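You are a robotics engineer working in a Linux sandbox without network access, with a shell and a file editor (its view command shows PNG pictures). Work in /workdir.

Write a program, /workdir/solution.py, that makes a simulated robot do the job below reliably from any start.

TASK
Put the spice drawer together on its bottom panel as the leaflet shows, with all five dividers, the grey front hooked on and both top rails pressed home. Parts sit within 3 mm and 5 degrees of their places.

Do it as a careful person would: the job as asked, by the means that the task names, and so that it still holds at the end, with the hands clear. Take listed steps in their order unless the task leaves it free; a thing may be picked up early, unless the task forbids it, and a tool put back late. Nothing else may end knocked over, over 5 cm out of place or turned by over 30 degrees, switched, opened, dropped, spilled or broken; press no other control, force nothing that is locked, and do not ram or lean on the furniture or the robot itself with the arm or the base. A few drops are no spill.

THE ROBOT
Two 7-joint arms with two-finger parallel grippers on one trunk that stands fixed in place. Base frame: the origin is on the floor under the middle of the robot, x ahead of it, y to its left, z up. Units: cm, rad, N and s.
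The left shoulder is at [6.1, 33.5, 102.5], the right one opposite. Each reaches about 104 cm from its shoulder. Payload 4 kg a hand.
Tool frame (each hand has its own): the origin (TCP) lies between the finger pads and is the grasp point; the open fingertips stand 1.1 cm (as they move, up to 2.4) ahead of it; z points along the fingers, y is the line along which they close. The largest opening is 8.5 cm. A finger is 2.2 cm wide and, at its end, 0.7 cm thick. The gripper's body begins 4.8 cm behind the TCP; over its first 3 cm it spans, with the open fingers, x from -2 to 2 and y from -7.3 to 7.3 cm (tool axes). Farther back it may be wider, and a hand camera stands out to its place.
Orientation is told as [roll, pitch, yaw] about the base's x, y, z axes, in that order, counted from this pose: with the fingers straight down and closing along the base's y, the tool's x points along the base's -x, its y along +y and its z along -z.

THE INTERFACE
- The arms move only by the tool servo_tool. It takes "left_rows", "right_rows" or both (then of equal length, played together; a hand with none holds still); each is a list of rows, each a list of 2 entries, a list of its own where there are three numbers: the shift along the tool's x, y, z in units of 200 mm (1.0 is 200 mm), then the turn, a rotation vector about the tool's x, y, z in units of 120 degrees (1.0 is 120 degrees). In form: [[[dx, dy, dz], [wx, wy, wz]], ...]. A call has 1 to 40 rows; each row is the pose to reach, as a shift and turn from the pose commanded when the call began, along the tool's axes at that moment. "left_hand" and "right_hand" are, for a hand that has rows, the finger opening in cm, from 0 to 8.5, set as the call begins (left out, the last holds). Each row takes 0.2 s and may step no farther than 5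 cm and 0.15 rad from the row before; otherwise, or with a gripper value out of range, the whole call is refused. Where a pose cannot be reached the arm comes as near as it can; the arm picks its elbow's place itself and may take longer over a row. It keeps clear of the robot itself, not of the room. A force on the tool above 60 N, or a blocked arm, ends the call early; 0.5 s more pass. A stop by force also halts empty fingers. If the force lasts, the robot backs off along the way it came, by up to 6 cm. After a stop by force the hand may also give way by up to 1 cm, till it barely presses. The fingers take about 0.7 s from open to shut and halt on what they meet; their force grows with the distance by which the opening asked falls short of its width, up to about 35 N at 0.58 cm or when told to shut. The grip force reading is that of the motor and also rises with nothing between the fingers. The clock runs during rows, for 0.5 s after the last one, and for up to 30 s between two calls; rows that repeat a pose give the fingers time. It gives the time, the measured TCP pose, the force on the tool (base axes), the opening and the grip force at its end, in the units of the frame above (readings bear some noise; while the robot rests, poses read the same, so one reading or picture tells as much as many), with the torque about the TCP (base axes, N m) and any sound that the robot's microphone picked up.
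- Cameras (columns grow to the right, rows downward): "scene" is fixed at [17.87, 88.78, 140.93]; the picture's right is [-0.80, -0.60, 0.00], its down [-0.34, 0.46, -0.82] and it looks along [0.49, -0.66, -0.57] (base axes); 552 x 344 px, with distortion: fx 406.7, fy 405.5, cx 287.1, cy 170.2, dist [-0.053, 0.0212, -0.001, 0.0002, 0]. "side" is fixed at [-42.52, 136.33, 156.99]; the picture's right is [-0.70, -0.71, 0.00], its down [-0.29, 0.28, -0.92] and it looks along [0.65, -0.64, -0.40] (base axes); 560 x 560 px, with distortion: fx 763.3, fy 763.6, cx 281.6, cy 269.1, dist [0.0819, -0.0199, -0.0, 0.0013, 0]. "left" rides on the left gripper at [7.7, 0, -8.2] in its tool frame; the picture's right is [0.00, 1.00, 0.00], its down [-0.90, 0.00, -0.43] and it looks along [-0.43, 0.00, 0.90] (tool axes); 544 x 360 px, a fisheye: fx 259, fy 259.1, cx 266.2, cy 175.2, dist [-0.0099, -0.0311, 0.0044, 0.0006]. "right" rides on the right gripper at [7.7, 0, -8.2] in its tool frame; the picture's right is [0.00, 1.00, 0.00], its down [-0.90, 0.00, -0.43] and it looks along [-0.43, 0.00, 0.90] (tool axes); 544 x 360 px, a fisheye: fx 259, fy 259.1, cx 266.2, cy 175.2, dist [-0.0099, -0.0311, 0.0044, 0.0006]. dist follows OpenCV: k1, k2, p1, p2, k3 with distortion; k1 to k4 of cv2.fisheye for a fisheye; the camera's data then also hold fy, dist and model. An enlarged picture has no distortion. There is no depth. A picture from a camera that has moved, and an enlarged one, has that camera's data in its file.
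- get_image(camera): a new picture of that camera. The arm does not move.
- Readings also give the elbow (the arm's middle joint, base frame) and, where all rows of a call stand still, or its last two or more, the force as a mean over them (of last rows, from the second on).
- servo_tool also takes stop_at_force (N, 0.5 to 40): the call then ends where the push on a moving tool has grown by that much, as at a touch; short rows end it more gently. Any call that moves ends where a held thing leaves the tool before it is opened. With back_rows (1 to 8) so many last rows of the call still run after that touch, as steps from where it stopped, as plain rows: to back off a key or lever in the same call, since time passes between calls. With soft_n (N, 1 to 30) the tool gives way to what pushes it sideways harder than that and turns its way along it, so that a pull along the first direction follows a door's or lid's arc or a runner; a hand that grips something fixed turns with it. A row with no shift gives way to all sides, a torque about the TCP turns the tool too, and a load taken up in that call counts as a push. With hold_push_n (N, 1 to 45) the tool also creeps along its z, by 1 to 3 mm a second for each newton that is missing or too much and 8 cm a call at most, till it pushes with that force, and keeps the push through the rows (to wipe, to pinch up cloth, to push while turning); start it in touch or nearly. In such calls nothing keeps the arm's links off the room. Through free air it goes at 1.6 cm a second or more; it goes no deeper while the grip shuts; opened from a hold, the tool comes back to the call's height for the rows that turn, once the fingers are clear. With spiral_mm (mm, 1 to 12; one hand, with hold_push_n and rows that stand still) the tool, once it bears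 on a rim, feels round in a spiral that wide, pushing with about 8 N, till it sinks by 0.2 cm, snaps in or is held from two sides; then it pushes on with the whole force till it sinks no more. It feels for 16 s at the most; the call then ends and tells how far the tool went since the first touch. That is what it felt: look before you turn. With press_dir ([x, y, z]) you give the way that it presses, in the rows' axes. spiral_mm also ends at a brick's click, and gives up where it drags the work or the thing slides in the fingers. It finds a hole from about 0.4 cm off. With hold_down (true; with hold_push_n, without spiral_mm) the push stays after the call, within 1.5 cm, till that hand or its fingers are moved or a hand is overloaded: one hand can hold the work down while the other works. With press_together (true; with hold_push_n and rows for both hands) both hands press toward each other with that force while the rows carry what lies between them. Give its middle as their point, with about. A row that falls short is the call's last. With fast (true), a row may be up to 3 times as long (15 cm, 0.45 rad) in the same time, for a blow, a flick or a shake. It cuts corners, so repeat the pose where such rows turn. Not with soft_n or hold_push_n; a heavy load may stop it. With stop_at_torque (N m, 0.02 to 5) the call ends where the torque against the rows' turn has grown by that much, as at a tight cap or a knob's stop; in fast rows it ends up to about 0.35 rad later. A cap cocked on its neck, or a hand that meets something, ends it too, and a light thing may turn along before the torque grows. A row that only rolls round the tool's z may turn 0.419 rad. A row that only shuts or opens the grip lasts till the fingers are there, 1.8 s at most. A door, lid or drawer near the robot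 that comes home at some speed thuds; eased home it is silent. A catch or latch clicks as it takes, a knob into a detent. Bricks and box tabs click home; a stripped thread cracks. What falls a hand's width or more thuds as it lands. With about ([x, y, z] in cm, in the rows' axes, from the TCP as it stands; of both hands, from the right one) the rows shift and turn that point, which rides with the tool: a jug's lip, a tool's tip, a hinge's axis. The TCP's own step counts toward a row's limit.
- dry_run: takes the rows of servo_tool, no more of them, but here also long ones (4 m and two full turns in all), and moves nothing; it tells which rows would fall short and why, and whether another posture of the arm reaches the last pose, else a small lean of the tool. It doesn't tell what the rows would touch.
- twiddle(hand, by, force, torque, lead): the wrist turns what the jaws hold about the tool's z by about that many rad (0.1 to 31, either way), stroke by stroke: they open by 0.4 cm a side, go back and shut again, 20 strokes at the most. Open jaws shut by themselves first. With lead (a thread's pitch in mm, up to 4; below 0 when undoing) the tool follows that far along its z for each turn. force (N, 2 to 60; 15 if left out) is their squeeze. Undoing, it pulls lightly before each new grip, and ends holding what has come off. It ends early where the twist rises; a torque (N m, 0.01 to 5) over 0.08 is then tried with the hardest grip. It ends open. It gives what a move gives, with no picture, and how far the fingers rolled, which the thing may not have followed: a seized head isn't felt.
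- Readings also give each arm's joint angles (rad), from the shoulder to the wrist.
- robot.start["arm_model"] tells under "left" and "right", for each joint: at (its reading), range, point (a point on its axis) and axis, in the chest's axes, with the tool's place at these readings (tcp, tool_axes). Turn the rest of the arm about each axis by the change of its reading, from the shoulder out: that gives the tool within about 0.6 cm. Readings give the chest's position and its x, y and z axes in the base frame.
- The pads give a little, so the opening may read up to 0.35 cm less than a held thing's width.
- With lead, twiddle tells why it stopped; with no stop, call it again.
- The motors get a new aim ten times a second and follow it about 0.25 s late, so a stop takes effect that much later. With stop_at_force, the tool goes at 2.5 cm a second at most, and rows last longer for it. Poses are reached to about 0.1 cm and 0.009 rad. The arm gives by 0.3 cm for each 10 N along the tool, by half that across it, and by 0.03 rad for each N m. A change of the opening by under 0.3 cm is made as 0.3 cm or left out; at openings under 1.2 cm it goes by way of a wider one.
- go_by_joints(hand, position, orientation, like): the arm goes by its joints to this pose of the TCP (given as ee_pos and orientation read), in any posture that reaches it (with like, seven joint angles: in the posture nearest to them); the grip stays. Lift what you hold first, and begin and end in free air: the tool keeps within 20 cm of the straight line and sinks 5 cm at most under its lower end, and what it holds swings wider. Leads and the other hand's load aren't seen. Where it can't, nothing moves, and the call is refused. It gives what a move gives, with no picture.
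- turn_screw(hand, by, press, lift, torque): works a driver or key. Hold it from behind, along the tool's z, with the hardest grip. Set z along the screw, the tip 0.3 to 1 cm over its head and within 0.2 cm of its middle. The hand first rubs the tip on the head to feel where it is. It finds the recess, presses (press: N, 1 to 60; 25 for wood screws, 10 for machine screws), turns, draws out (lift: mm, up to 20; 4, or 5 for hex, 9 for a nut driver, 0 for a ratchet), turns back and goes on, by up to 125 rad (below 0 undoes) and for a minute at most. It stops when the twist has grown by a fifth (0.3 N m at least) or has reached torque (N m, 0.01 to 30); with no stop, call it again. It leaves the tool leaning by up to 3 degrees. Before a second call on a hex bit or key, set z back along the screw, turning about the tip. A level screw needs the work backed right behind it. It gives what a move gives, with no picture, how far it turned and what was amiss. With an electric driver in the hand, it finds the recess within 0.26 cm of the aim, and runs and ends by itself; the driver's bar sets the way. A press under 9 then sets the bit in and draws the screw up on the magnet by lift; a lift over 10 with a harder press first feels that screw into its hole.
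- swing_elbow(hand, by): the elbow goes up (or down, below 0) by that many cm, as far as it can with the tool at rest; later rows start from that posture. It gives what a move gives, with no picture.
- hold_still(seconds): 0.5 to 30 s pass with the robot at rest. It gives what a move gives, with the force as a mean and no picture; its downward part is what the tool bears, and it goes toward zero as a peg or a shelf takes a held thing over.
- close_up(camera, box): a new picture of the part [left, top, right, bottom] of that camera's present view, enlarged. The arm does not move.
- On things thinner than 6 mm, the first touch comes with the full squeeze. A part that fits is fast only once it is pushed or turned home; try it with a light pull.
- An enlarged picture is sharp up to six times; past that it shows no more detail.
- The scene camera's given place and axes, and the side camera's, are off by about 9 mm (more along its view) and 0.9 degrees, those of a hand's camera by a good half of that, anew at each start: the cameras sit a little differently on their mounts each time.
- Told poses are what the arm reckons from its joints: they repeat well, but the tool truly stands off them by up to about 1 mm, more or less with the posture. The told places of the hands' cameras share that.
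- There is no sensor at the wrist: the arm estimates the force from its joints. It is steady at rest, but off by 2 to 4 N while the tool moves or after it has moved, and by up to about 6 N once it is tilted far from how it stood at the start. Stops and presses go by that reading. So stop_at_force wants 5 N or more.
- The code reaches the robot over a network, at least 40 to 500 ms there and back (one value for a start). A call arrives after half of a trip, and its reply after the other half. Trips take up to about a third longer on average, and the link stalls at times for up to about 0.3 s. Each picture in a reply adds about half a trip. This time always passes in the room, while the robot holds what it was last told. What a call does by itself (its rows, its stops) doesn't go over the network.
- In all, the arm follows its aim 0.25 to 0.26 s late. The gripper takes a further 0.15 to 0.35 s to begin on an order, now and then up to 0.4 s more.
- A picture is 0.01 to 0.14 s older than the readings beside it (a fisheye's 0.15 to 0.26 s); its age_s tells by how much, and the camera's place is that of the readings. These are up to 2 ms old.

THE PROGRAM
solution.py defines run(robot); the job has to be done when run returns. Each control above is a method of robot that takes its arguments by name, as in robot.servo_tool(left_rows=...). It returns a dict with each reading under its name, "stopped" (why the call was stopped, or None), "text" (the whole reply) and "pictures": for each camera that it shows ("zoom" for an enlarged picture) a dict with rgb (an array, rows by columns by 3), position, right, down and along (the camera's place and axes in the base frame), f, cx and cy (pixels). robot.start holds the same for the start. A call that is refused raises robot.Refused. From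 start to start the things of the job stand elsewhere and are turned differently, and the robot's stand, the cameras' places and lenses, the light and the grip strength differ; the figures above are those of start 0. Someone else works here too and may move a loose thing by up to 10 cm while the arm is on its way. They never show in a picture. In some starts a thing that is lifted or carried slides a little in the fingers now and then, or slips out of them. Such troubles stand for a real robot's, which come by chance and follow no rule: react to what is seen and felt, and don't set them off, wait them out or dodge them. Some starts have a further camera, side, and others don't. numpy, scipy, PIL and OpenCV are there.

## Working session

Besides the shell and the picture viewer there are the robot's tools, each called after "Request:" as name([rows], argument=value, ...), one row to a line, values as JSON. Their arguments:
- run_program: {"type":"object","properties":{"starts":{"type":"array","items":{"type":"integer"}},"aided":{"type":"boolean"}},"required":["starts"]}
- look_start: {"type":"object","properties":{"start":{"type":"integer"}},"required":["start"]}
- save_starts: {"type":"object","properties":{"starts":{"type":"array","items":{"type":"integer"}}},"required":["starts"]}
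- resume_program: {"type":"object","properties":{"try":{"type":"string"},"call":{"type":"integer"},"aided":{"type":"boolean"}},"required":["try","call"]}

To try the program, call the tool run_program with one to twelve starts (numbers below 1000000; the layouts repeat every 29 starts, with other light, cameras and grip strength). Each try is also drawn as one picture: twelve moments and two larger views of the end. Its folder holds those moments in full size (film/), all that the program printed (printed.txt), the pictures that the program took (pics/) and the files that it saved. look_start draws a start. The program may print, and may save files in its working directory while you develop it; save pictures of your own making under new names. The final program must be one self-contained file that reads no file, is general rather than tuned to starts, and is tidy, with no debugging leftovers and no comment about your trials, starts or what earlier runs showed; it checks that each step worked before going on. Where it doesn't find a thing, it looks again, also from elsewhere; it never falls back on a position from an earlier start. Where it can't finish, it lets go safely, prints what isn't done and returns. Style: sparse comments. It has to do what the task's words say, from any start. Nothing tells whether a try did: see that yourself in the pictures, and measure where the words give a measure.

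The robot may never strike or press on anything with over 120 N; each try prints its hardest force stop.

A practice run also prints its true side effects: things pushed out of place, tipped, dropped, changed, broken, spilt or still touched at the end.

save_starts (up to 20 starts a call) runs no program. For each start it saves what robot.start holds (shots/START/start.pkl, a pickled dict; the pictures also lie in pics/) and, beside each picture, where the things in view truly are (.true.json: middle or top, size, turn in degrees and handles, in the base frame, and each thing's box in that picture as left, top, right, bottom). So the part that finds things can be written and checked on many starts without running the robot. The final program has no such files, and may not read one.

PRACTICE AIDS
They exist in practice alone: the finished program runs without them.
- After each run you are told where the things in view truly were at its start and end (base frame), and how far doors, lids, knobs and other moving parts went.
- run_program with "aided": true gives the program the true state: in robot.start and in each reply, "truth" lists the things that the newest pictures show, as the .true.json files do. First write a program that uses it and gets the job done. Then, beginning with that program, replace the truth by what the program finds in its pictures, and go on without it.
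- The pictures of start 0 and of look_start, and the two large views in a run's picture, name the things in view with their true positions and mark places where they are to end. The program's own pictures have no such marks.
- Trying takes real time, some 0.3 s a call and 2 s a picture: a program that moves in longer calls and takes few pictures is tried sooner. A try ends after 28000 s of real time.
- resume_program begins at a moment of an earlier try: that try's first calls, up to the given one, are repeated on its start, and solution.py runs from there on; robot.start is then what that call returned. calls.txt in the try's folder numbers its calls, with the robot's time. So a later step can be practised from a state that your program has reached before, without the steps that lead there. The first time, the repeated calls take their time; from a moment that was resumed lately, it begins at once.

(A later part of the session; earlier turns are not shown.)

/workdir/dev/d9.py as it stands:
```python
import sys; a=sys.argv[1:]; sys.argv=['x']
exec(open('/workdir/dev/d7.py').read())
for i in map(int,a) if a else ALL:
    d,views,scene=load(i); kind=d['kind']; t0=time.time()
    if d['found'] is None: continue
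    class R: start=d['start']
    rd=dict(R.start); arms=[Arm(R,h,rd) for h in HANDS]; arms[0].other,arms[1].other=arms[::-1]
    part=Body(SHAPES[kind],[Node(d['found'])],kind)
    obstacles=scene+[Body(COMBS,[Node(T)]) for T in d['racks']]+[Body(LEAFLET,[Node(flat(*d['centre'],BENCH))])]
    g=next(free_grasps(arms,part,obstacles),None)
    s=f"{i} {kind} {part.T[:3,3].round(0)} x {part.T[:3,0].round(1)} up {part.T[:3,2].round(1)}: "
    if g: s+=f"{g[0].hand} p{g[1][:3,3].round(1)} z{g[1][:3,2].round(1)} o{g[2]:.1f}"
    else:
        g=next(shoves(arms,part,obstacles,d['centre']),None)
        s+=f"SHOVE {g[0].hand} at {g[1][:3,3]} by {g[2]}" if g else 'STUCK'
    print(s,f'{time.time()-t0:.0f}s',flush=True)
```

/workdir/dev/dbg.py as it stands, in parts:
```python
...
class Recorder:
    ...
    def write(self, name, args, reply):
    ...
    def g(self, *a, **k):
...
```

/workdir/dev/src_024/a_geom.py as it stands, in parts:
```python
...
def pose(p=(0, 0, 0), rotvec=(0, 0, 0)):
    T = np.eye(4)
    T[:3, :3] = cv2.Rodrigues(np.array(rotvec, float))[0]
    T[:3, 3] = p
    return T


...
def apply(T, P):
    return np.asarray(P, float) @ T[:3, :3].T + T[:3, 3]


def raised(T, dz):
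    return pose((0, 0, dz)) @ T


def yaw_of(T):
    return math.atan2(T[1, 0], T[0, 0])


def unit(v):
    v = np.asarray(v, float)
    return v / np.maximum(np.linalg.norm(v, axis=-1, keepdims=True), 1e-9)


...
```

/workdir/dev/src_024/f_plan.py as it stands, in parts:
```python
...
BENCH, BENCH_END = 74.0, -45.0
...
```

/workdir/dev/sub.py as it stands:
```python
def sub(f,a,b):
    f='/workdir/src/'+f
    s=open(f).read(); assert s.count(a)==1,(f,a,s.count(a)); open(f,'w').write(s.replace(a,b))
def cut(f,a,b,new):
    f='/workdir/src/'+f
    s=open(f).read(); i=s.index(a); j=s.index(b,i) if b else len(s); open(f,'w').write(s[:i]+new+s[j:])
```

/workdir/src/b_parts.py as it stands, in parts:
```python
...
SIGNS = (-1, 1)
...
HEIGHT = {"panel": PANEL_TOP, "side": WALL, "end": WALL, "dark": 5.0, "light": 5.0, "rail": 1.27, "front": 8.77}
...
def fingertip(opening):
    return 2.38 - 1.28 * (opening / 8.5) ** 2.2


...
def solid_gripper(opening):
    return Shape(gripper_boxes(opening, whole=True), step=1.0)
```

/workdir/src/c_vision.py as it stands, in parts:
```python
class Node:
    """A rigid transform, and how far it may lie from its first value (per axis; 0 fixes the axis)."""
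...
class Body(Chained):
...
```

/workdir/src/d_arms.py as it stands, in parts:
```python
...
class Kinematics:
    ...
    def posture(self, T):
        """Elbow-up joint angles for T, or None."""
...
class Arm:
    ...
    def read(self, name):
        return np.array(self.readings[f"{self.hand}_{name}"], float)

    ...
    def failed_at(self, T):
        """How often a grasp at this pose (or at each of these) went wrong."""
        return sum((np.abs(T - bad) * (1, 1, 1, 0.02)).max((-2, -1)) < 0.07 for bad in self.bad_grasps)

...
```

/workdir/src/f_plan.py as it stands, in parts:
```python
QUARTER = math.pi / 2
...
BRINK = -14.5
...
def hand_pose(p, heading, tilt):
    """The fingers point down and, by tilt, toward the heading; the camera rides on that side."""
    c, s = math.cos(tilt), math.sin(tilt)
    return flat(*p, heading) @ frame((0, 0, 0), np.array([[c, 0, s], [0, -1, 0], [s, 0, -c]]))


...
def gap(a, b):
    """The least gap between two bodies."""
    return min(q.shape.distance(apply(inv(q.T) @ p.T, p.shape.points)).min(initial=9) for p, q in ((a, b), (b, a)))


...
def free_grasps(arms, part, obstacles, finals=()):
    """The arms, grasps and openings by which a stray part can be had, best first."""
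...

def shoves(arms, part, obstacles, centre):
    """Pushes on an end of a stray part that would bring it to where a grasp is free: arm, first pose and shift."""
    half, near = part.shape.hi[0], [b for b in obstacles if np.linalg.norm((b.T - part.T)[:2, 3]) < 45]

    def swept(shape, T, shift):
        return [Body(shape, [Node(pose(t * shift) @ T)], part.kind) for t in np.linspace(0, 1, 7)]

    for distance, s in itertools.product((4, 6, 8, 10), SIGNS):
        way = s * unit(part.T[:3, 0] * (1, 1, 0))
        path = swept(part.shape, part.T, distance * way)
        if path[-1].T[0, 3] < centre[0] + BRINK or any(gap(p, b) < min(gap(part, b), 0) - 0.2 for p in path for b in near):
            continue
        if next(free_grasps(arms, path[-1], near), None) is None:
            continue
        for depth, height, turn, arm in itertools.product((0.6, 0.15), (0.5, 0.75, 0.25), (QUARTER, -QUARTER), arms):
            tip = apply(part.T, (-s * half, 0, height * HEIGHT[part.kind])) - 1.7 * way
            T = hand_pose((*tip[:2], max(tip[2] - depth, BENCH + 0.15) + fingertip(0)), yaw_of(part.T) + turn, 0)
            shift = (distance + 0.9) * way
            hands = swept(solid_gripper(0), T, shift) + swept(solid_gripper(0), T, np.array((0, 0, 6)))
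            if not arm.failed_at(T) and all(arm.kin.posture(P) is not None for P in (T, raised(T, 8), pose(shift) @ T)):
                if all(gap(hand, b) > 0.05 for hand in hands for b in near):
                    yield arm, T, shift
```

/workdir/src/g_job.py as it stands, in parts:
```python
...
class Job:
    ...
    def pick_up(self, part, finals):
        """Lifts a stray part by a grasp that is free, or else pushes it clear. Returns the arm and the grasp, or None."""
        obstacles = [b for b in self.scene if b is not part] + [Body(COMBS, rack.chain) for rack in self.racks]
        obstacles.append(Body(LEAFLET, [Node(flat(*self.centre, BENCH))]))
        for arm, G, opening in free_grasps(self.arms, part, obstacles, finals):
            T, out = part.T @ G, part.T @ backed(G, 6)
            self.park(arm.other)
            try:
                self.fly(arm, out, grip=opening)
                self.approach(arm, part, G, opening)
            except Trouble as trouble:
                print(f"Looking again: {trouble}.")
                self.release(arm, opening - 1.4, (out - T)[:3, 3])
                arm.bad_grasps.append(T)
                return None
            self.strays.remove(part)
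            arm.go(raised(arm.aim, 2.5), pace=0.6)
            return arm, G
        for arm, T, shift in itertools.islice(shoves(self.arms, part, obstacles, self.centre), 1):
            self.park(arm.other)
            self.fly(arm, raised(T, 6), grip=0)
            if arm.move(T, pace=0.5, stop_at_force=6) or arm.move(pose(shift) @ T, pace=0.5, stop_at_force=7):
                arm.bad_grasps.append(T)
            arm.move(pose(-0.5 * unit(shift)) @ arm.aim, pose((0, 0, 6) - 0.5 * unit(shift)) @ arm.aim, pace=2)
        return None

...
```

```bash
cd /workdir && python3 - <<'E'
exec(open('dev/sub.py').read())
cut('f_plan.py','def shoves(',None,'''def swept(shape, T, shift, kind=None):
    return [Body(shape, [Node(pose(t * np.array(shift)) @ T)], kind) for t in np.linspace(0, 1, 7)]


def pushing_poses(part, way):
    """Poses of the shut fingers just behind the end of a part that is to be pushed this way."""
    end = -part.shape.hi[0] * np.sign(way @ part.T[:3, 0])
    across = np.cross((0, 0, 1), way) * np.sign(way[0])
    for lean, depth, height, turn in itertools.product((0, 0.3, 0.55), (0.6, 0.15), (0.5, 0.75, 0.25), (1, 3, 0, 2)):
        tip = apply(part.T, (end, 0, height * HEIGHT[part.kind])) - (1.7 + 1.5 * lean) * way
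        tip[2] = max(tip[2] - depth, BENCH + 0.15) + 1.2 * math.sin(lean)
        yield pose(tip, -lean * across) @ hand_pose((0, 0, fingertip(0)), yaw_of(part.T) + turn * QUARTER, 0)


def shoves(arms, part, obstacles, least_x):
    """Lengthwise pushes that would bring a stray part to where a grasp is free: the arm, its pose and its shift."""
    near = [b for b in obstacles if np.linalg.norm((b.T - part.T)[:2, 3]) < 45]
    for distance, s in itertools.product((4, 6, 8, 10), SIGNS):
        way = s * unit(part.T[:3, 0] * (1, 1, 0))
        path, shift = swept(part.shape, part.T, distance * way, part.kind), (distance + 1.2) * way
        blocked = any(gap(p, b) < min(gap(part, b), 0) - 0.2 for p in path for b in near)
        if blocked or path[-1].T[0, 3] < least_x or next(free_grasps(arms, path[-1], near), None) is None:
            continue
        for T, arm in itertools.product(pushing_poses(part, way), arms):
            if arm.failed_at(T) or any(arm.kin.posture(P) is None for P in (T, raised(T, 7), pose(shift) @ T)):
                continue
            down, along = (swept(solid_gripper(0), T, d) for d in ((0, 0, 6), shift))
            if all(gap(hand, b) > 0.05 for hands, bodies in ((along, near), (down, near + [part]))
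                   for hand in hands for b in bodies):
                yield arm, T, shift
''')
sub('g_job.py','obstacles, self.centre), 1)','obstacles, self.centre[0] + BRINK), 1)')
s=open('dev/d9.py').read().replace("obstacles,d['centre']),None)","obstacles,d['centre'][0]+BRINK),None)").replace("by {g[2]}","z{g[1][:3,2]} by {g[2]}"); open('dev/d9.py','w').write(s)
E
python3 dev/d9.py 7 8 12 14 103 113 116 122
```

```text
7 light [56. 13. 76.] x [-1.   0.1 -0. ] up [ 0.1  0.9 -0.3]: SHOVE left at [43.82 17.19 76.98] z[ 0.  0. -1.] by [ 7.13 -0.98  0.  ] 1s
8 light [56. 13. 76.] x [-1.   0.1  0. ] up [ 0.1  0.9 -0.4]: SHOVE left at [69.01 13.81 77.  ] z[ 0.  0. -1.] by [-7.13  0.97  0.  ] 1s
12 dark [65. 16. 74.] x [-1.   0.2 -0. ] up [0.1 0.6 0.8]: SHOVE left at [53.5  18.98 77.91] z[ 0.  0. -1.] by [ 5.14 -0.8   0.  ] 0s
14 side [65. 25. 75.] x [-1. -0.  0.] up [-0.  1. -0.]: SHOVE left at [78.99 28.   76.78] z[ 0.3   0.01 -0.96] by [-5.2  -0.11  0.  ] 0s
103 dark [64. -3. 76.] x [ 1.  0. -0.] up [-0.   0.8  0.6]: SHOVE left at [76.22 -0.58 79.7 ] z[ 0.3   0.01 -0.96] by [-5.2  -0.13  0.  ] 1s
113 dark [61.  3. 77.] x [-1.   0.1  0. ] up [0.1 1.  0. ]: SHOVE left at [73.68  5.36 79.04] z[ 0.3  -0.02 -0.96] by [-5.19  0.27  0.  ] 1s
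116 light [68.  2. 76.] x [ 1.  -0.1  0. ] up [0.1 0.9 0.5]: STUCK 1s
122 light [57. 11. 77.] x [-1.   0.1  0. ] up [-0.1 -1.  -0. ]: SHOVE left at [44.35 10.23 78.85] z[ 0.  0. -1.] by [ 5.15 -0.71 -0.  ] 2s
```

```bash
cd /workdir && ls && ls dev runs && wc -l src/*.py && cat dev/build.sh dev/cfg.py dev/drop.py
```

```text
dev
pics
runs
shots
solution.py
src
start0
view
dev:
aid.py
base.py
build.sh
calls.py
cfg.py
d1.py
d10.py
d11.py
d2.py
d3.py
d4.py
d5.py
d6.py
d7.py
d8.py
d9.py
data.py
dbg.py
drop.py
entries.py
ex1.py
falls
geo.pkl
geomfit.py
mont.py
pics.py
replay.py
search.pkl
slips.py
src_016
src_017
src_021
src_023
src_024
sub.py
summ.py
t1.py
t10.py
t11.py
t12.py
t13.py
t14.py
t15.py
t16.py
t17.py
t18.py
t19.py
t2.py
t20.py
t21.py
t22.py
t23.py
t24.py
t25.py
t26.py
t3.py
t4.py
t5.py
t6.py
t7.py
t8.py
t9.py
tools.py
tr.sh
wip_fallen.py
x1.py
x2.py
x3.py
x4.py
x5.py
x6.py
x7.py
xp.py

runs:
003_start0
004_start0
005_start0
006_start0
007_start0
008_start1
009_start1
010_start0
011_start1
012_start1
013_start29
013_start32
013_start38
013_start47
014_start30
014_start31
014_start33
014_start35
014_start37
014_start40
014_start42
014_start50
014_start52
014_start53
014_start55
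014_start56
015_start58
015_start61
015_start68
015_start71
016_start100
016_start101
016_start102
016_start103
016_start104
016_start105
016_start106
016_start107
016_start108
016_start109
016_start110
016_start111
017_start100
017_start101
017_start102
017_start106
017_start107
017_start108
017_start111
017_start112
017_start113
017_start114
017_start115
017_start116
018_start107
019_start107
020_start107
021_start107
021_start114
022_start107
023_start101
023_start106
023_start112
023_start114
023_start117
023_start118
023_start119
023_start120
023_start121
023_start122
023_start123
023_start124
024_start0
024_start1
024_start11
024_start13
024_start2
024_start20
024_start23
024_start26
024_start3
024_start5
024_start8
024_start9
025_start125
025_start126
025_start127
025_start128
025_start129
025_start130
025_start131
025_start132
025_start133
025_start134
025_start135
025_start136
026_start140
026_start141
026_start142
026_start143
027_start142
027_start143
027_start144
027_start145
027_start146
027_start147
027_start148
027_start149
  113 src/a_geom.py
   75 src/b_parts.py
  191 src/c_vision.py
  266 src/d_arms.py
  230 src/e_find.py
  270 src/f_plan.py
  643 src/g_job.py
 1788 total
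#!/bin/bash
# usage: build.sh extra files...
cd /workdir
cat src/[a-z]_*.py "$@" > solution.py
python3 -c "import ast;ast.parse(open('solution.py').read())" && wc -l solution.py
DROP.update(p=0.4, most=3)

# development only: let parts fall in mid-carry
DROP = {'armed': None, 'at': None, 'p': 0.3, 'kinds': None, 'most': 4, 'rng': None, 'had': []}
_play = Arm.play
def play(self, rows, grip=None, **o):
    if DROP['armed'] is not None and self.load and len(rows) > 6:
        f, DROP['armed'] = DROP['armed'], None
        load, self.load = self.load, None
        k = 0 if f < 0 else 2 + int(f * (len(rows) - 4))
        _play(self, rows[:k])
        DROP['at'] = self.T @ load.chain[1].T
        log(f"  DROP {load.kind} at {_desc(DROP['at'])} row {k}/{len(rows)}")
        print(f"DROP {load.kind} {k}/{len(rows)}")
        _play(self, rows[k:k + 3] if k else [self.aim] * 3, THICK[load.kind] + 0.7)
        self.load = load
        return _play(self, [self.aim] * 4, 0)
    return _play(self, rows, grip, **o)
Arm.play = play
_fit_part = Job.fit_part
def fit_part(self, arm, seat):
    if DROP['rng'] is None:
        st = arm.robot.start
        DROP['rng'] = np.random.default_rng(int(abs(st['left_ee_pos'][0] * 1000 + np.asarray(st['pictures']['left']['rgb']).sum())))
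    rng, part = DROP['rng'], arm.load
    if part not in DROP['had'] and len(DROP['had']) < DROP['most'] and part.kind in (DROP['kinds'] or SEATS) and rng.random() < DROP['p']:
        DROP['had'].append(part); DROP['armed'] = rng.uniform(-0.15, 1)
    return _fit_part(self, arm, seat)
Job.fit_part = fit_part
```

```bash
cd /workdir && cat src/a_geom.py src/b_parts.py src/d_arms.py
```

```text
"""Assembles the spice drawer. Units: cm, rad, N."""
import collections
import contextlib
import copy
import functools
import itertools
import math

import cv2
import numpy as np
from scipy.spatial.transform import Rotation

HANDS = ("left", "right")
DOWN = np.diag([-1.0, 1.0, -1.0])


def pose(p=(0, 0, 0), rotvec=(0, 0, 0)):
    T = np.eye(4)
    T[:3, :3] = cv2.Rodrigues(np.array(rotvec, float))[0]
    T[:3, 3] = p
    return T


def frame(p, R):
    T = pose(p)
    T[:3, :3] = R
    return T


def flat(x, y, z, yaw=0.0):
    return pose((x, y, z), (0, 0, yaw))


def inv(T):
    return frame(-T[:3, :3].T @ T[:3, 3], T[:3, :3].T)


def twist(T):
    return np.r_[T[:3, 3], Rotation.from_matrix(T[:3, :3]).as_rotvec()]


def apply(T, P):
    return np.asarray(P, float) @ T[:3, :3].T + T[:3, 3]


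def raised(T, dz):
    return pose((0, 0, dz)) @ T


def yaw_of(T):
    return math.atan2(T[1, 0], T[0, 0])


def unit(v):
    v = np.asarray(v, float)
    return v / np.maximum(np.linalg.norm(v, axis=-1, keepdims=True), 1e-9)


def span(x, y, z):
    return [[min(x), min(y), min(z)], [max(x), max(y), max(z)]]


class Shape:
    """A union of boxes, with points along its outer edges. Trim hides what lies behind it but gives no edges."""

    def __init__(self, boxes, trim=(), step=0.7):
        solid = np.array(boxes, float).reshape(-1, 2, 3)
        self.boxes = np.array(list(boxes) + list(trim), float)
        self.lo, self.hi = self.boxes[:, 0].min(0), self.boxes[:, 1].max(0)
        rows = []
        for a in range(3):
            b, c = (a + 1) % 3, (a + 2) % 3
            cuts = np.unique(solid[:, :, a].round(4))
            for u, v in sorted({(p[i, b], p[j, c]) for p in solid for i in (0, 1) for j in (0, 1)}):
                probe = np.zeros((len(cuts) - 1, 4, 3))
                probe[..., a] = (cuts[1:] + cuts[:-1])[:, None] / 2
                probe[..., b] = u + np.array([-1, -1, 1, 1]) * 0.005
                probe[..., c] = v + np.array([-1, 1, -1, 1]) * 0.005
                filled = ((probe[..., None, :] > solid[:, 0]) & (probe[..., None, :] < solid[:, 1])).all(-1).any(-1)
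                corner = np.where(filled.sum(1) == 1, filled.argmax(1), -1)
                for k, run in itertools.groupby(range(len(corner)), lambda i: corner[i]):
                    run = list(run)
                    start, length = cuts[run[0]], cuts[run[-1] + 1] - cuts[run[0]]
                    if k < 0 or length < 0.3:
                        continue
                    n = max(2 if length > 0.5 else 1, round(length / step))
                    for i in range(n):
                        row = np.zeros((4, 3))
                        row[0, [a, b, c]] = start + 0.06 + (length - 0.12) * (i + 0.5) / n, u, v
                        row[1, a] = (length - 0.12) / n
                        row[2, b] = 1 if k < 2 else -1
                        row[3, c] = 1 if k % 2 == 0 else -1
                        rows.append(row)
        rows = np.array(rows).reshape(-1, 4, 3)
        self.points, self.along, self.normals = rows[:, 0], rows[:, 1], rows[:, 2:]

    def hits(self, origin, points):
        """Which of the sight lines from origin to the points pass through the shape."""
        with np.errstate(divide="ignore", invalid="ignore"):
            k = 1 / (points - origin + 1e-12)

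        def through(boxes, k):
            t0, t1 = (boxes[:, 0] - origin) * k[:, None], (boxes[:, 1] - origin) * k[:, None]
            near, far = np.minimum(t0, t1).max(-1), np.maximum(t0, t1).min(-1)
            return ((near < far) & (far > 0) & (near < 1)).any(1)

        hit = through(np.array([[self.lo, self.hi]]), k)
        hit[hit] = through(self.boxes, k[hit])
        return hit

    def distance(self, points):
        gap = np.maximum(self.boxes[:, 0] - points[:, None], points[:, None] - self.boxes[:, 1])
        return (np.linalg.norm(np.maximum(gap, 0), axis=-1) + np.minimum(gap.max(-1), 0)).min(1)


# The height of the bench, and the y at which a higher one adjoins it.
BENCH, BENCH_END = 74.0, -45.0

# Each part's axes: x along it, z up, origin in the middle of its underside. Grooves and hooks face +y.
SIGNS = (-1, 1)
PANEL_TOP, WALL = 1.2, 5.6
SIDE_Y, END_X, FRONT_X = 11.35, 10.9, 13.45
DARK_Y, LIGHT_X = (-3.6, 3.6), (-5.4, 0.0, 5.4)
PEG_X, HOOK_X = 8.125, 7.2
GROOVE = 0.4


def around(centre, half):
    return centre - half, centre + half


def between(length, cuts):
    ends = [-length / 2] + [c + s * w / 2 for c, w in sorted(cuts) for s in SIGNS] + [length / 2]
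    return list(zip(ends[::2], ends[1::2]))


def grooved(length, thick, grooves):
    t = thick / 2
    return [span(around(0, length / 2), (-t, t - GROOVE), (0, WALL))] + [
        span(x, (t - GROOVE, t), (0, WALL)) for x in between(length, grooves)]


def slotted(length, slots, whole, cut):
    return [span(around(0, length / 2), (-0.3, 0.3), whole)] + [
        span(x, (-0.3, 0.3), cut) for x in between(length, [(c, 0.7) for c in slots])]


SHAPES = {
    "panel": Shape([span((-12.5, 12.5), (-12, 12), (0, PANEL_TOP))] + [
        span(around(a * PEG_X, 1.09), around(b * SIDE_Y, 0.28), (PANEL_TOP, 2.36)) for a in SIGNS for b in SIGNS]),
    "side": Shape(grooved(24.96, 1.3, [(x, 0.7) for x in LIGHT_X] + [(s * END_X, 1.3) for s in SIGNS]),
                  [span(around(s * PEG_X, 0.3), (-0.3, 0.3), (WALL, 6.4)) for s in SIGNS]),
    "end": Shape(grooved(22.1, 1.2, [(y, 0.7) for y in DARK_Y])),
    "dark": Shape(slotted(21.3, LIGHT_X, (0, 2.45), (2.45, 5))),
    "light": Shape(slotted(22.1, DARK_Y, (2.55, 5), (0, 2.55))),
    "rail": Shape([span((-12.48, 12.48), (-0.64, 0.64), (0, 1.27))]),
    "front": Shape([span((-12.83, 12.83), (-0.89, 0.89), (0, 8.77))] + [
        box for s in SIGNS for box in (span(around(s * HOOK_X, 0.9), (0.89, 3.44), (6.55, 6.8)),
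                                       span(around(s * HOOK_X, 0.9), (3.19, 3.44), (5.2, 6.55)))],
                   [span((-5.2, 5.2), (-3.1, -2.2), (3.9, 4.9))]),
}
HEIGHT = {"panel": PANEL_TOP, "side": WALL, "end": WALL, "dark": 5.0, "light": 5.0, "rail": 1.27, "front": 8.77}
THICK = {"panel": 24.0, "side": 1.3, "end": 1.2, "dark": 0.6, "light": 0.6, "rail": 1.3, "front": 1.8}


def fingertip(opening):
    return 2.38 - 1.28 * (opening / 8.5) ** 2.2


def gripper_boxes(opening, whole=False):
    w, tip = opening / 2, fingertip(opening)
    boxes = [span((-3.9, 3.9), (-4.4, 4.4), (-15, -6.6))]
    for s in SIGNS:
        boxes += [span((-1.2, 1.2), (s * w, s * (w + 0.9)), (tip - 2, tip)),
                  span((-1.2, 1.2), (s * w, s * (w + 1.5)), (tip - 4.2, tip - 2)),
                  span((-2, 2), (s * w, s * max(w + 3.1, 4.8)), (-8, tip - 4.2))]
    if whole:
        boxes += [span((3.9, 10.5), (-3, 3), (-13, -7)), span((-4.7, 4.7), (-4.7, 4.7), (-36, -15))]
    return boxes


def gripper_shape(opening, whole=False):
    return Shape([], gripper_boxes(opening, whole))


@functools.cache
def solid_gripper(opening):
    return Shape(gripper_boxes(opening, whole=True), step=1.0)


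# Limits for the distance from shoulder to wrist.
MAX_STRETCH, EASY_STRETCH, MIN_STRETCH = 72.3, 69.0, 33.0


class Trouble(Exception):
    pass


class Slipped(Trouble):
    """The held part has slid in the fingers, or out of them."""


class Kinematics:
    def __init__(self, model, chest):
        self.rest, self.limits = np.array(model["at"]), np.array(model["range"])
        self.points, self.axes = apply(chest, model["point"]), unit(model["axis"]) @ chest[:3, :3].T
        self.tool = chest @ frame(model["tcp"], Rotation.from_matrix(np.array(model["tool_axes"]).T).as_matrix())
        self.skew = np.array([np.cross(np.eye(3), a) for a in self.axes])
        self.skew2 = self.skew @ self.skew
        self.shoulder = np.r_[self.points[0, :2], self.points[1, 2]]
        self.wrist = apply(inv(self.tool), self.points[5])

    def forward(self, q):
        """The tool's pose, and each joint's point and axis."""
        d = (q - self.rest)[:, None, None]
        turns = np.eye(3) + np.sin(d) * self.skew + (1 - np.cos(d)) * self.skew2
        R, t, points, axes = np.eye(3), np.zeros(3), np.empty((7, 3)), np.empty((7, 3))
        for i in range(7):
            points[i], axes[i] = R @ self.points[i] + t, R @ self.axes[i]
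            R = R @ turns[i]
            t = points[i] - R @ self.points[i]
        return frame(t, R) @ self.tool, points, axes

    def skeleton(self, q):
        """Points along the arm, from the shoulder to the hand's camera."""
        tool, points, _ = self.forward(q)
        joints = [self.shoulder, points[3], points[5], tool[:3, 3], apply(tool, (8, 0, -9))]
        return np.concatenate([np.linspace(a, b, 6) for a, b in zip(joints, joints[1:])])

    def stretch(self, T):
        return np.linalg.norm(apply(T, self.wrist) - self.shoulder)

    def solve(self, T, q, settle=0, margin=0.15):
        """Joint angles for T near q, or None. The first settle steps also bring the elbow up."""
        for k in range(settle + 25):
            now, points, axes = self.forward(q)
            error = np.r_[(T[:3, 3] - now[:3, 3]) / 30, cv2.Rodrigues(T[:3, :3] @ now[:3, :3].T)[0].ravel()]
            if k >= settle and np.linalg.norm(error) < 1e-3:
                return q
            J = np.r_[np.cross(axes, now[:3, 3] - points).T / 30, axes.T]
            back = J.T @ np.linalg.inv(J @ J.T + 1e-3 * np.eye(6))
            step = back @ error
            if k < settle:
                step[2] -= 0.7 * q[2]
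                step -= back @ (J @ step - error)
            q = np.clip(q + step * min(1, 0.5 / (np.abs(step).max() + 1e-9)),
                        self.limits[:, 0] + margin, self.limits[:, 1] - margin)
        return None

    def posture(self, T):
        """Elbow-up joint angles for T, or None."""
        if not MIN_STRETCH - 3 < self.stretch(T) < MAX_STRETCH:
            return None
        way = apply(T, self.wrist) - self.shoulder
        q = np.array([math.atan2(way[1], way[0]) * np.sign(self.axes[0, 2]), 0.7, 0, 1.3, 0, 0.9, 0])
        spin = inv(self.forward(q)[0]) @ T
        turn = math.atan2(spin[1, 0] - spin[0, 1], spin[0, 0] + spin[1, 1]) * (self.axes[6] @ self.tool[:3, 2])
        for wrist in (turn, turn - math.copysign(2 * math.pi, turn)):
            q[6] = np.clip(wrist, -2.8, 2.8)
            found = self.solve(T, q, settle=10)
            if found is not None:
                return found
        return None


def blend(A, B, t):
    d = twist(inv(A) @ B)
    return A @ pose(t * d[:3], t * d[3:])


def densify(start, poses, pace, turn=0.13):
    rows = []
    for T in poses:
        d = twist(inv(start) @ T)
        n = max(1, math.ceil(max(np.linalg.norm(d[:3]) / pace, np.linalg.norm(d[3:]) / turn)))
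        rows += [blend(start, T, k / n) for k in range(1, n + 1)]
        start = T
    return rows


class Arm:
    def __init__(self, robot, hand, readings):
        self.robot, self.hand, self.readings = robot, hand, readings
        start = robot.start
        chest = frame(start["chest position"], np.array(start["chest axes"]).T)
        self.kin = Kinematics(start["arm_model"][hand], chest)
        self.lens = View(start["pictures"][hand], [])
        self.told_mount = inv(frame(self.T[:3, 3], self.kin.tool[:3, :3])) @ camera_pose(start["pictures"][hand])
        self.mount = Node(self.told_mount, (0.5, 0.5, 0.5, 0.01, 0.01, 0.01))
        self.aim = self.T
        self.other, self.calibrated, self.snaps, self.bad_grasps = None, False, 0, []
        self.load, self.load_width = None, 0.0

    def read(self, name):
        return np.array(self.readings[f"{self.hand}_{name}"], float)

    @property
    def T(self):
        return frame(self.read("ee_pos"), Rotation.from_euler("xyz", self.read("orientation")).as_matrix() @ DOWN)

    @property
    def q(self):
        return self.read("joint angles")

    @property
    def hold(self):
        """The held part's pose in the tool's axes."""
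        return self.load.chain[1].T

    @property
    def opening(self):
        return float(self.read("grip_width"))

    def failed_at(self, T):
        """How often a grasp at this pose (or at each of these) went wrong."""
        return sum((np.abs(T - bad) * (1, 1, 1, 0.02)).max((-2, -1)) < 0.07 for bad in self.bad_grasps)

    def unload(self):
        """Counts the held part as left where it is now."""
        part, T, self.load = self.load, self.T @ self.hold, None
        part.chain = [Node(T)]
        return part

    def note(self, reply):
        self.readings.update(reply)
        self.snaps += any(line.startswith("heard") and "snap" in line for line in reply["text"].splitlines())
        if self.load and self.opening < self.load_width - 0.35:
            part, self.aim = self.unload(), self.T
            raise Slipped(f"the {part.kind} slipped out of the {self.hand} hand")
        return reply

    def play(self, rows, grip=None, **options):
        """Plays poses as servo rows. Returns why the arm stopped or fell short, or None."""
        while rows:
            steps = [twist(inv(self.aim) @ T) for T in rows[:40]]
            n = next((i for i, d in enumerate(steps) if np.linalg.norm(d[3:]) > 2.8), len(steps))
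            call = {self.hand + "_rows": [[list(d[:3] / 20), list(d[3:] * 1.5 / math.pi)] for d in steps[:n]]}
            if grip is not None:
                call[self.hand + "_hand"], grip = float(grip), None
            reply = self.note(self.robot.servo_tool(**call, **options))
            self.aim, rows = rows[n - 1], rows[n:]
            short = [line for line in reply["text"].splitlines() if line.startswith(self.hand + " hand")]
            if reply["stopped"] or short or "hold_push_n" in options:
                self.aim = self.T
            if reply["stopped"] or short:
                return reply["stopped"] or short[0]
        return None

    def move(self, *poses, grip=None, pace=4.0, **options):
        return self.play(densify(self.aim, poses, pace), grip, **options)

    def go(self, *poses, grip=None, pace=4.0):
        """Moves through free air, and makes sure that the tool got there."""
        for _ in range(3):
            why = self.move(*poses, grip=grip, pace=pace)
            miss = twist(inv(self.T) @ poses[-1])
            shift, turn = np.linalg.norm(miss[:3]), np.linalg.norm(miss[3:])
            if shift < 0.12 and turn < 0.012:
                self.aim = blend(self.aim, self.T, 0.15)
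                return
            if why and (shift > 2 or turn > 0.1) and (len(poses) > 1 or "left the tool" not in why):
                break
            self.aim, poses = self.T, poses[-1:]
        if shift > 0.3 or turn > 0.03:
            raise Trouble(f"the {self.hand} arm did not arrive ({why})")

    def grip(self, opening):
        self.play([self.aim] * 5, opening)

    def hop(self, T, q):
        """Goes to T by the joints, into the posture nearest to q. Returns whether the robot took that."""
        angles = Rotation.from_matrix(T[:3, :3] @ DOWN).as_euler("xyz")
        try:
            self.note(self.robot.go_by_joints(hand=self.hand, position=T[:3, 3].tolist(), orientation=angles.tolist(),
                                              **({} if q is None else {"like": q.tolist()})))
        except self.robot.Refused:
            return False
        self.aim = self.T
        return True

    def jump(self, T):
        """Goes to T by the joints, into the usual posture: at once, or else in steps that stay high over the bench."""
        goal, points = self.kin.posture(T), solid_gripper(8.5).points
        if self.load:
            points = np.r_[points, apply(self.hold, self.load.shape.points)]
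        elif self.hop(T, goal):
            return True
        if goal is None:
            return False
        for q in np.linspace(self.q, goal, 2 + int(np.abs(goal - self.q).max() / 0.6))[1:]:
            P = self.kin.forward(q)[0]
            there = self.hop(raised(P, max(BENCH + 13 - apply(P, points)[:, 2].min(), 0)), q)
        return there

    def drawn_in(self, T, limit=EASY_STRETCH):
        """T, shifted level toward the shoulder or away from it until the arm reaches it with ease."""
        way = apply(T, self.kin.wrist) - self.kin.shoulder
        near, far = (math.sqrt(max(stretch**2 - way[2] ** 2, 400)) for stretch in (MIN_STRETCH, limit))
        return pose(np.r_[np.clip(np.linalg.norm(way[:2]), near, far) * unit(way[:2]) - way[:2], 0]) @ T

    def follows(self, rows):
        """The postures along the rows, if the arm can follow them from where it stands."""
        q, postures = self.q, []
        for T in rows:
            q = self.kin.solve(T, q, settle=1, margin=0.08)
            if q is None:
                return None
            postures.append(q)
        return postures

    def swing(self, A, B, long_way, lead):
        """Poses from A to B. The tool turns about the vertical one way or the other, ahead of its shift by lead."""
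        spin = B[:3, :3] @ A[:3, :3].T
        yaw = math.atan2(spin[1, 0] - spin[0, 1], spin[0, 0] + spin[1, 1])
        yaw -= math.copysign(2 * math.pi, yaw) * long_way
        unturned = frame(B[:3, 3], flat(0, 0, 0, -yaw)[:3, :3] @ B[:3, :3])
        poses = []
        for t in np.linspace(0, 1, 3 + int(abs(yaw) / 0.4 + np.linalg.norm(B[:3, 3] - A[:3, 3]) / 12))[1:]:
            T = blend(A, unturned, t - lead * t * (1 - t))
            turn = flat(0, 0, 0, yaw * (t + lead * t * (1 - t)))
            poses.append(self.drawn_in(frame(T[:3, 3], turn[:3, :3] @ T[:3, :3])))
        return poses

    def travel(self, before, after, grip=None):
        """Goes through the poses before, across in free air, and through the poses after."""
        A = before[-1] if before else self.aim
        goal, routes = self.kin.posture(after[-1]), []
        for long_way, lead in itertools.product((False, True), (0, 1, -1)):
            poses = list(before) + self.swing(A, after[0], long_way, lead) + list(after)
            postures = self.follows(densify(self.aim, poses, 8, 0.3))
            if postures and (goal is None or np.abs(postures[-1] - goal).max() < 1.5):
                return self.go(*poses, grip=grip)
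            routes += [poses] * bool(postures)
        if not (routes and self.load):
            self.go(*before, self.drawn_in(raised(A, 0 if self.load else 5)), grip=grip)
            if self.jump(self.drawn_in(raised(after[0], 5))):
                return self.go(*after)
        if not routes:
            raise Trouble(f"the {self.hand} arm finds no way there")
        self.go(*routes[0], grip=grip)

    def look(self, points=None, sigma=(0,) * 6):
        """A view from the hand's camera: the whole picture, or an enlargement of the part that holds the points."""
        if points is None:
            picture = self.robot.get_image(camera=self.hand)["pictures"][self.hand]
        else:
            uv = self.lens.pixels(apply(inv(self.T @ self.mount.T), points))
            low = np.clip(uv.min(0) - 6, 0, self.lens.size - 50)
            high = np.clip(uv.max(0) + 6, low + 50, self.lens.size)
            picture = self.robot.close_up(camera=self.hand, box=[int(v) for v in (*low, *high)])["pictures"]["zoom"]
        tool = Node(camera_pose(picture) @ inv(self.told_mount), sigma)
        return View(picture, [tool, self.mount], [
            Body(gripper_shape(self.opening), [tool]),
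            Body(gripper_shape(self.other.opening, whole=True), [Node(self.other.T)])])
```

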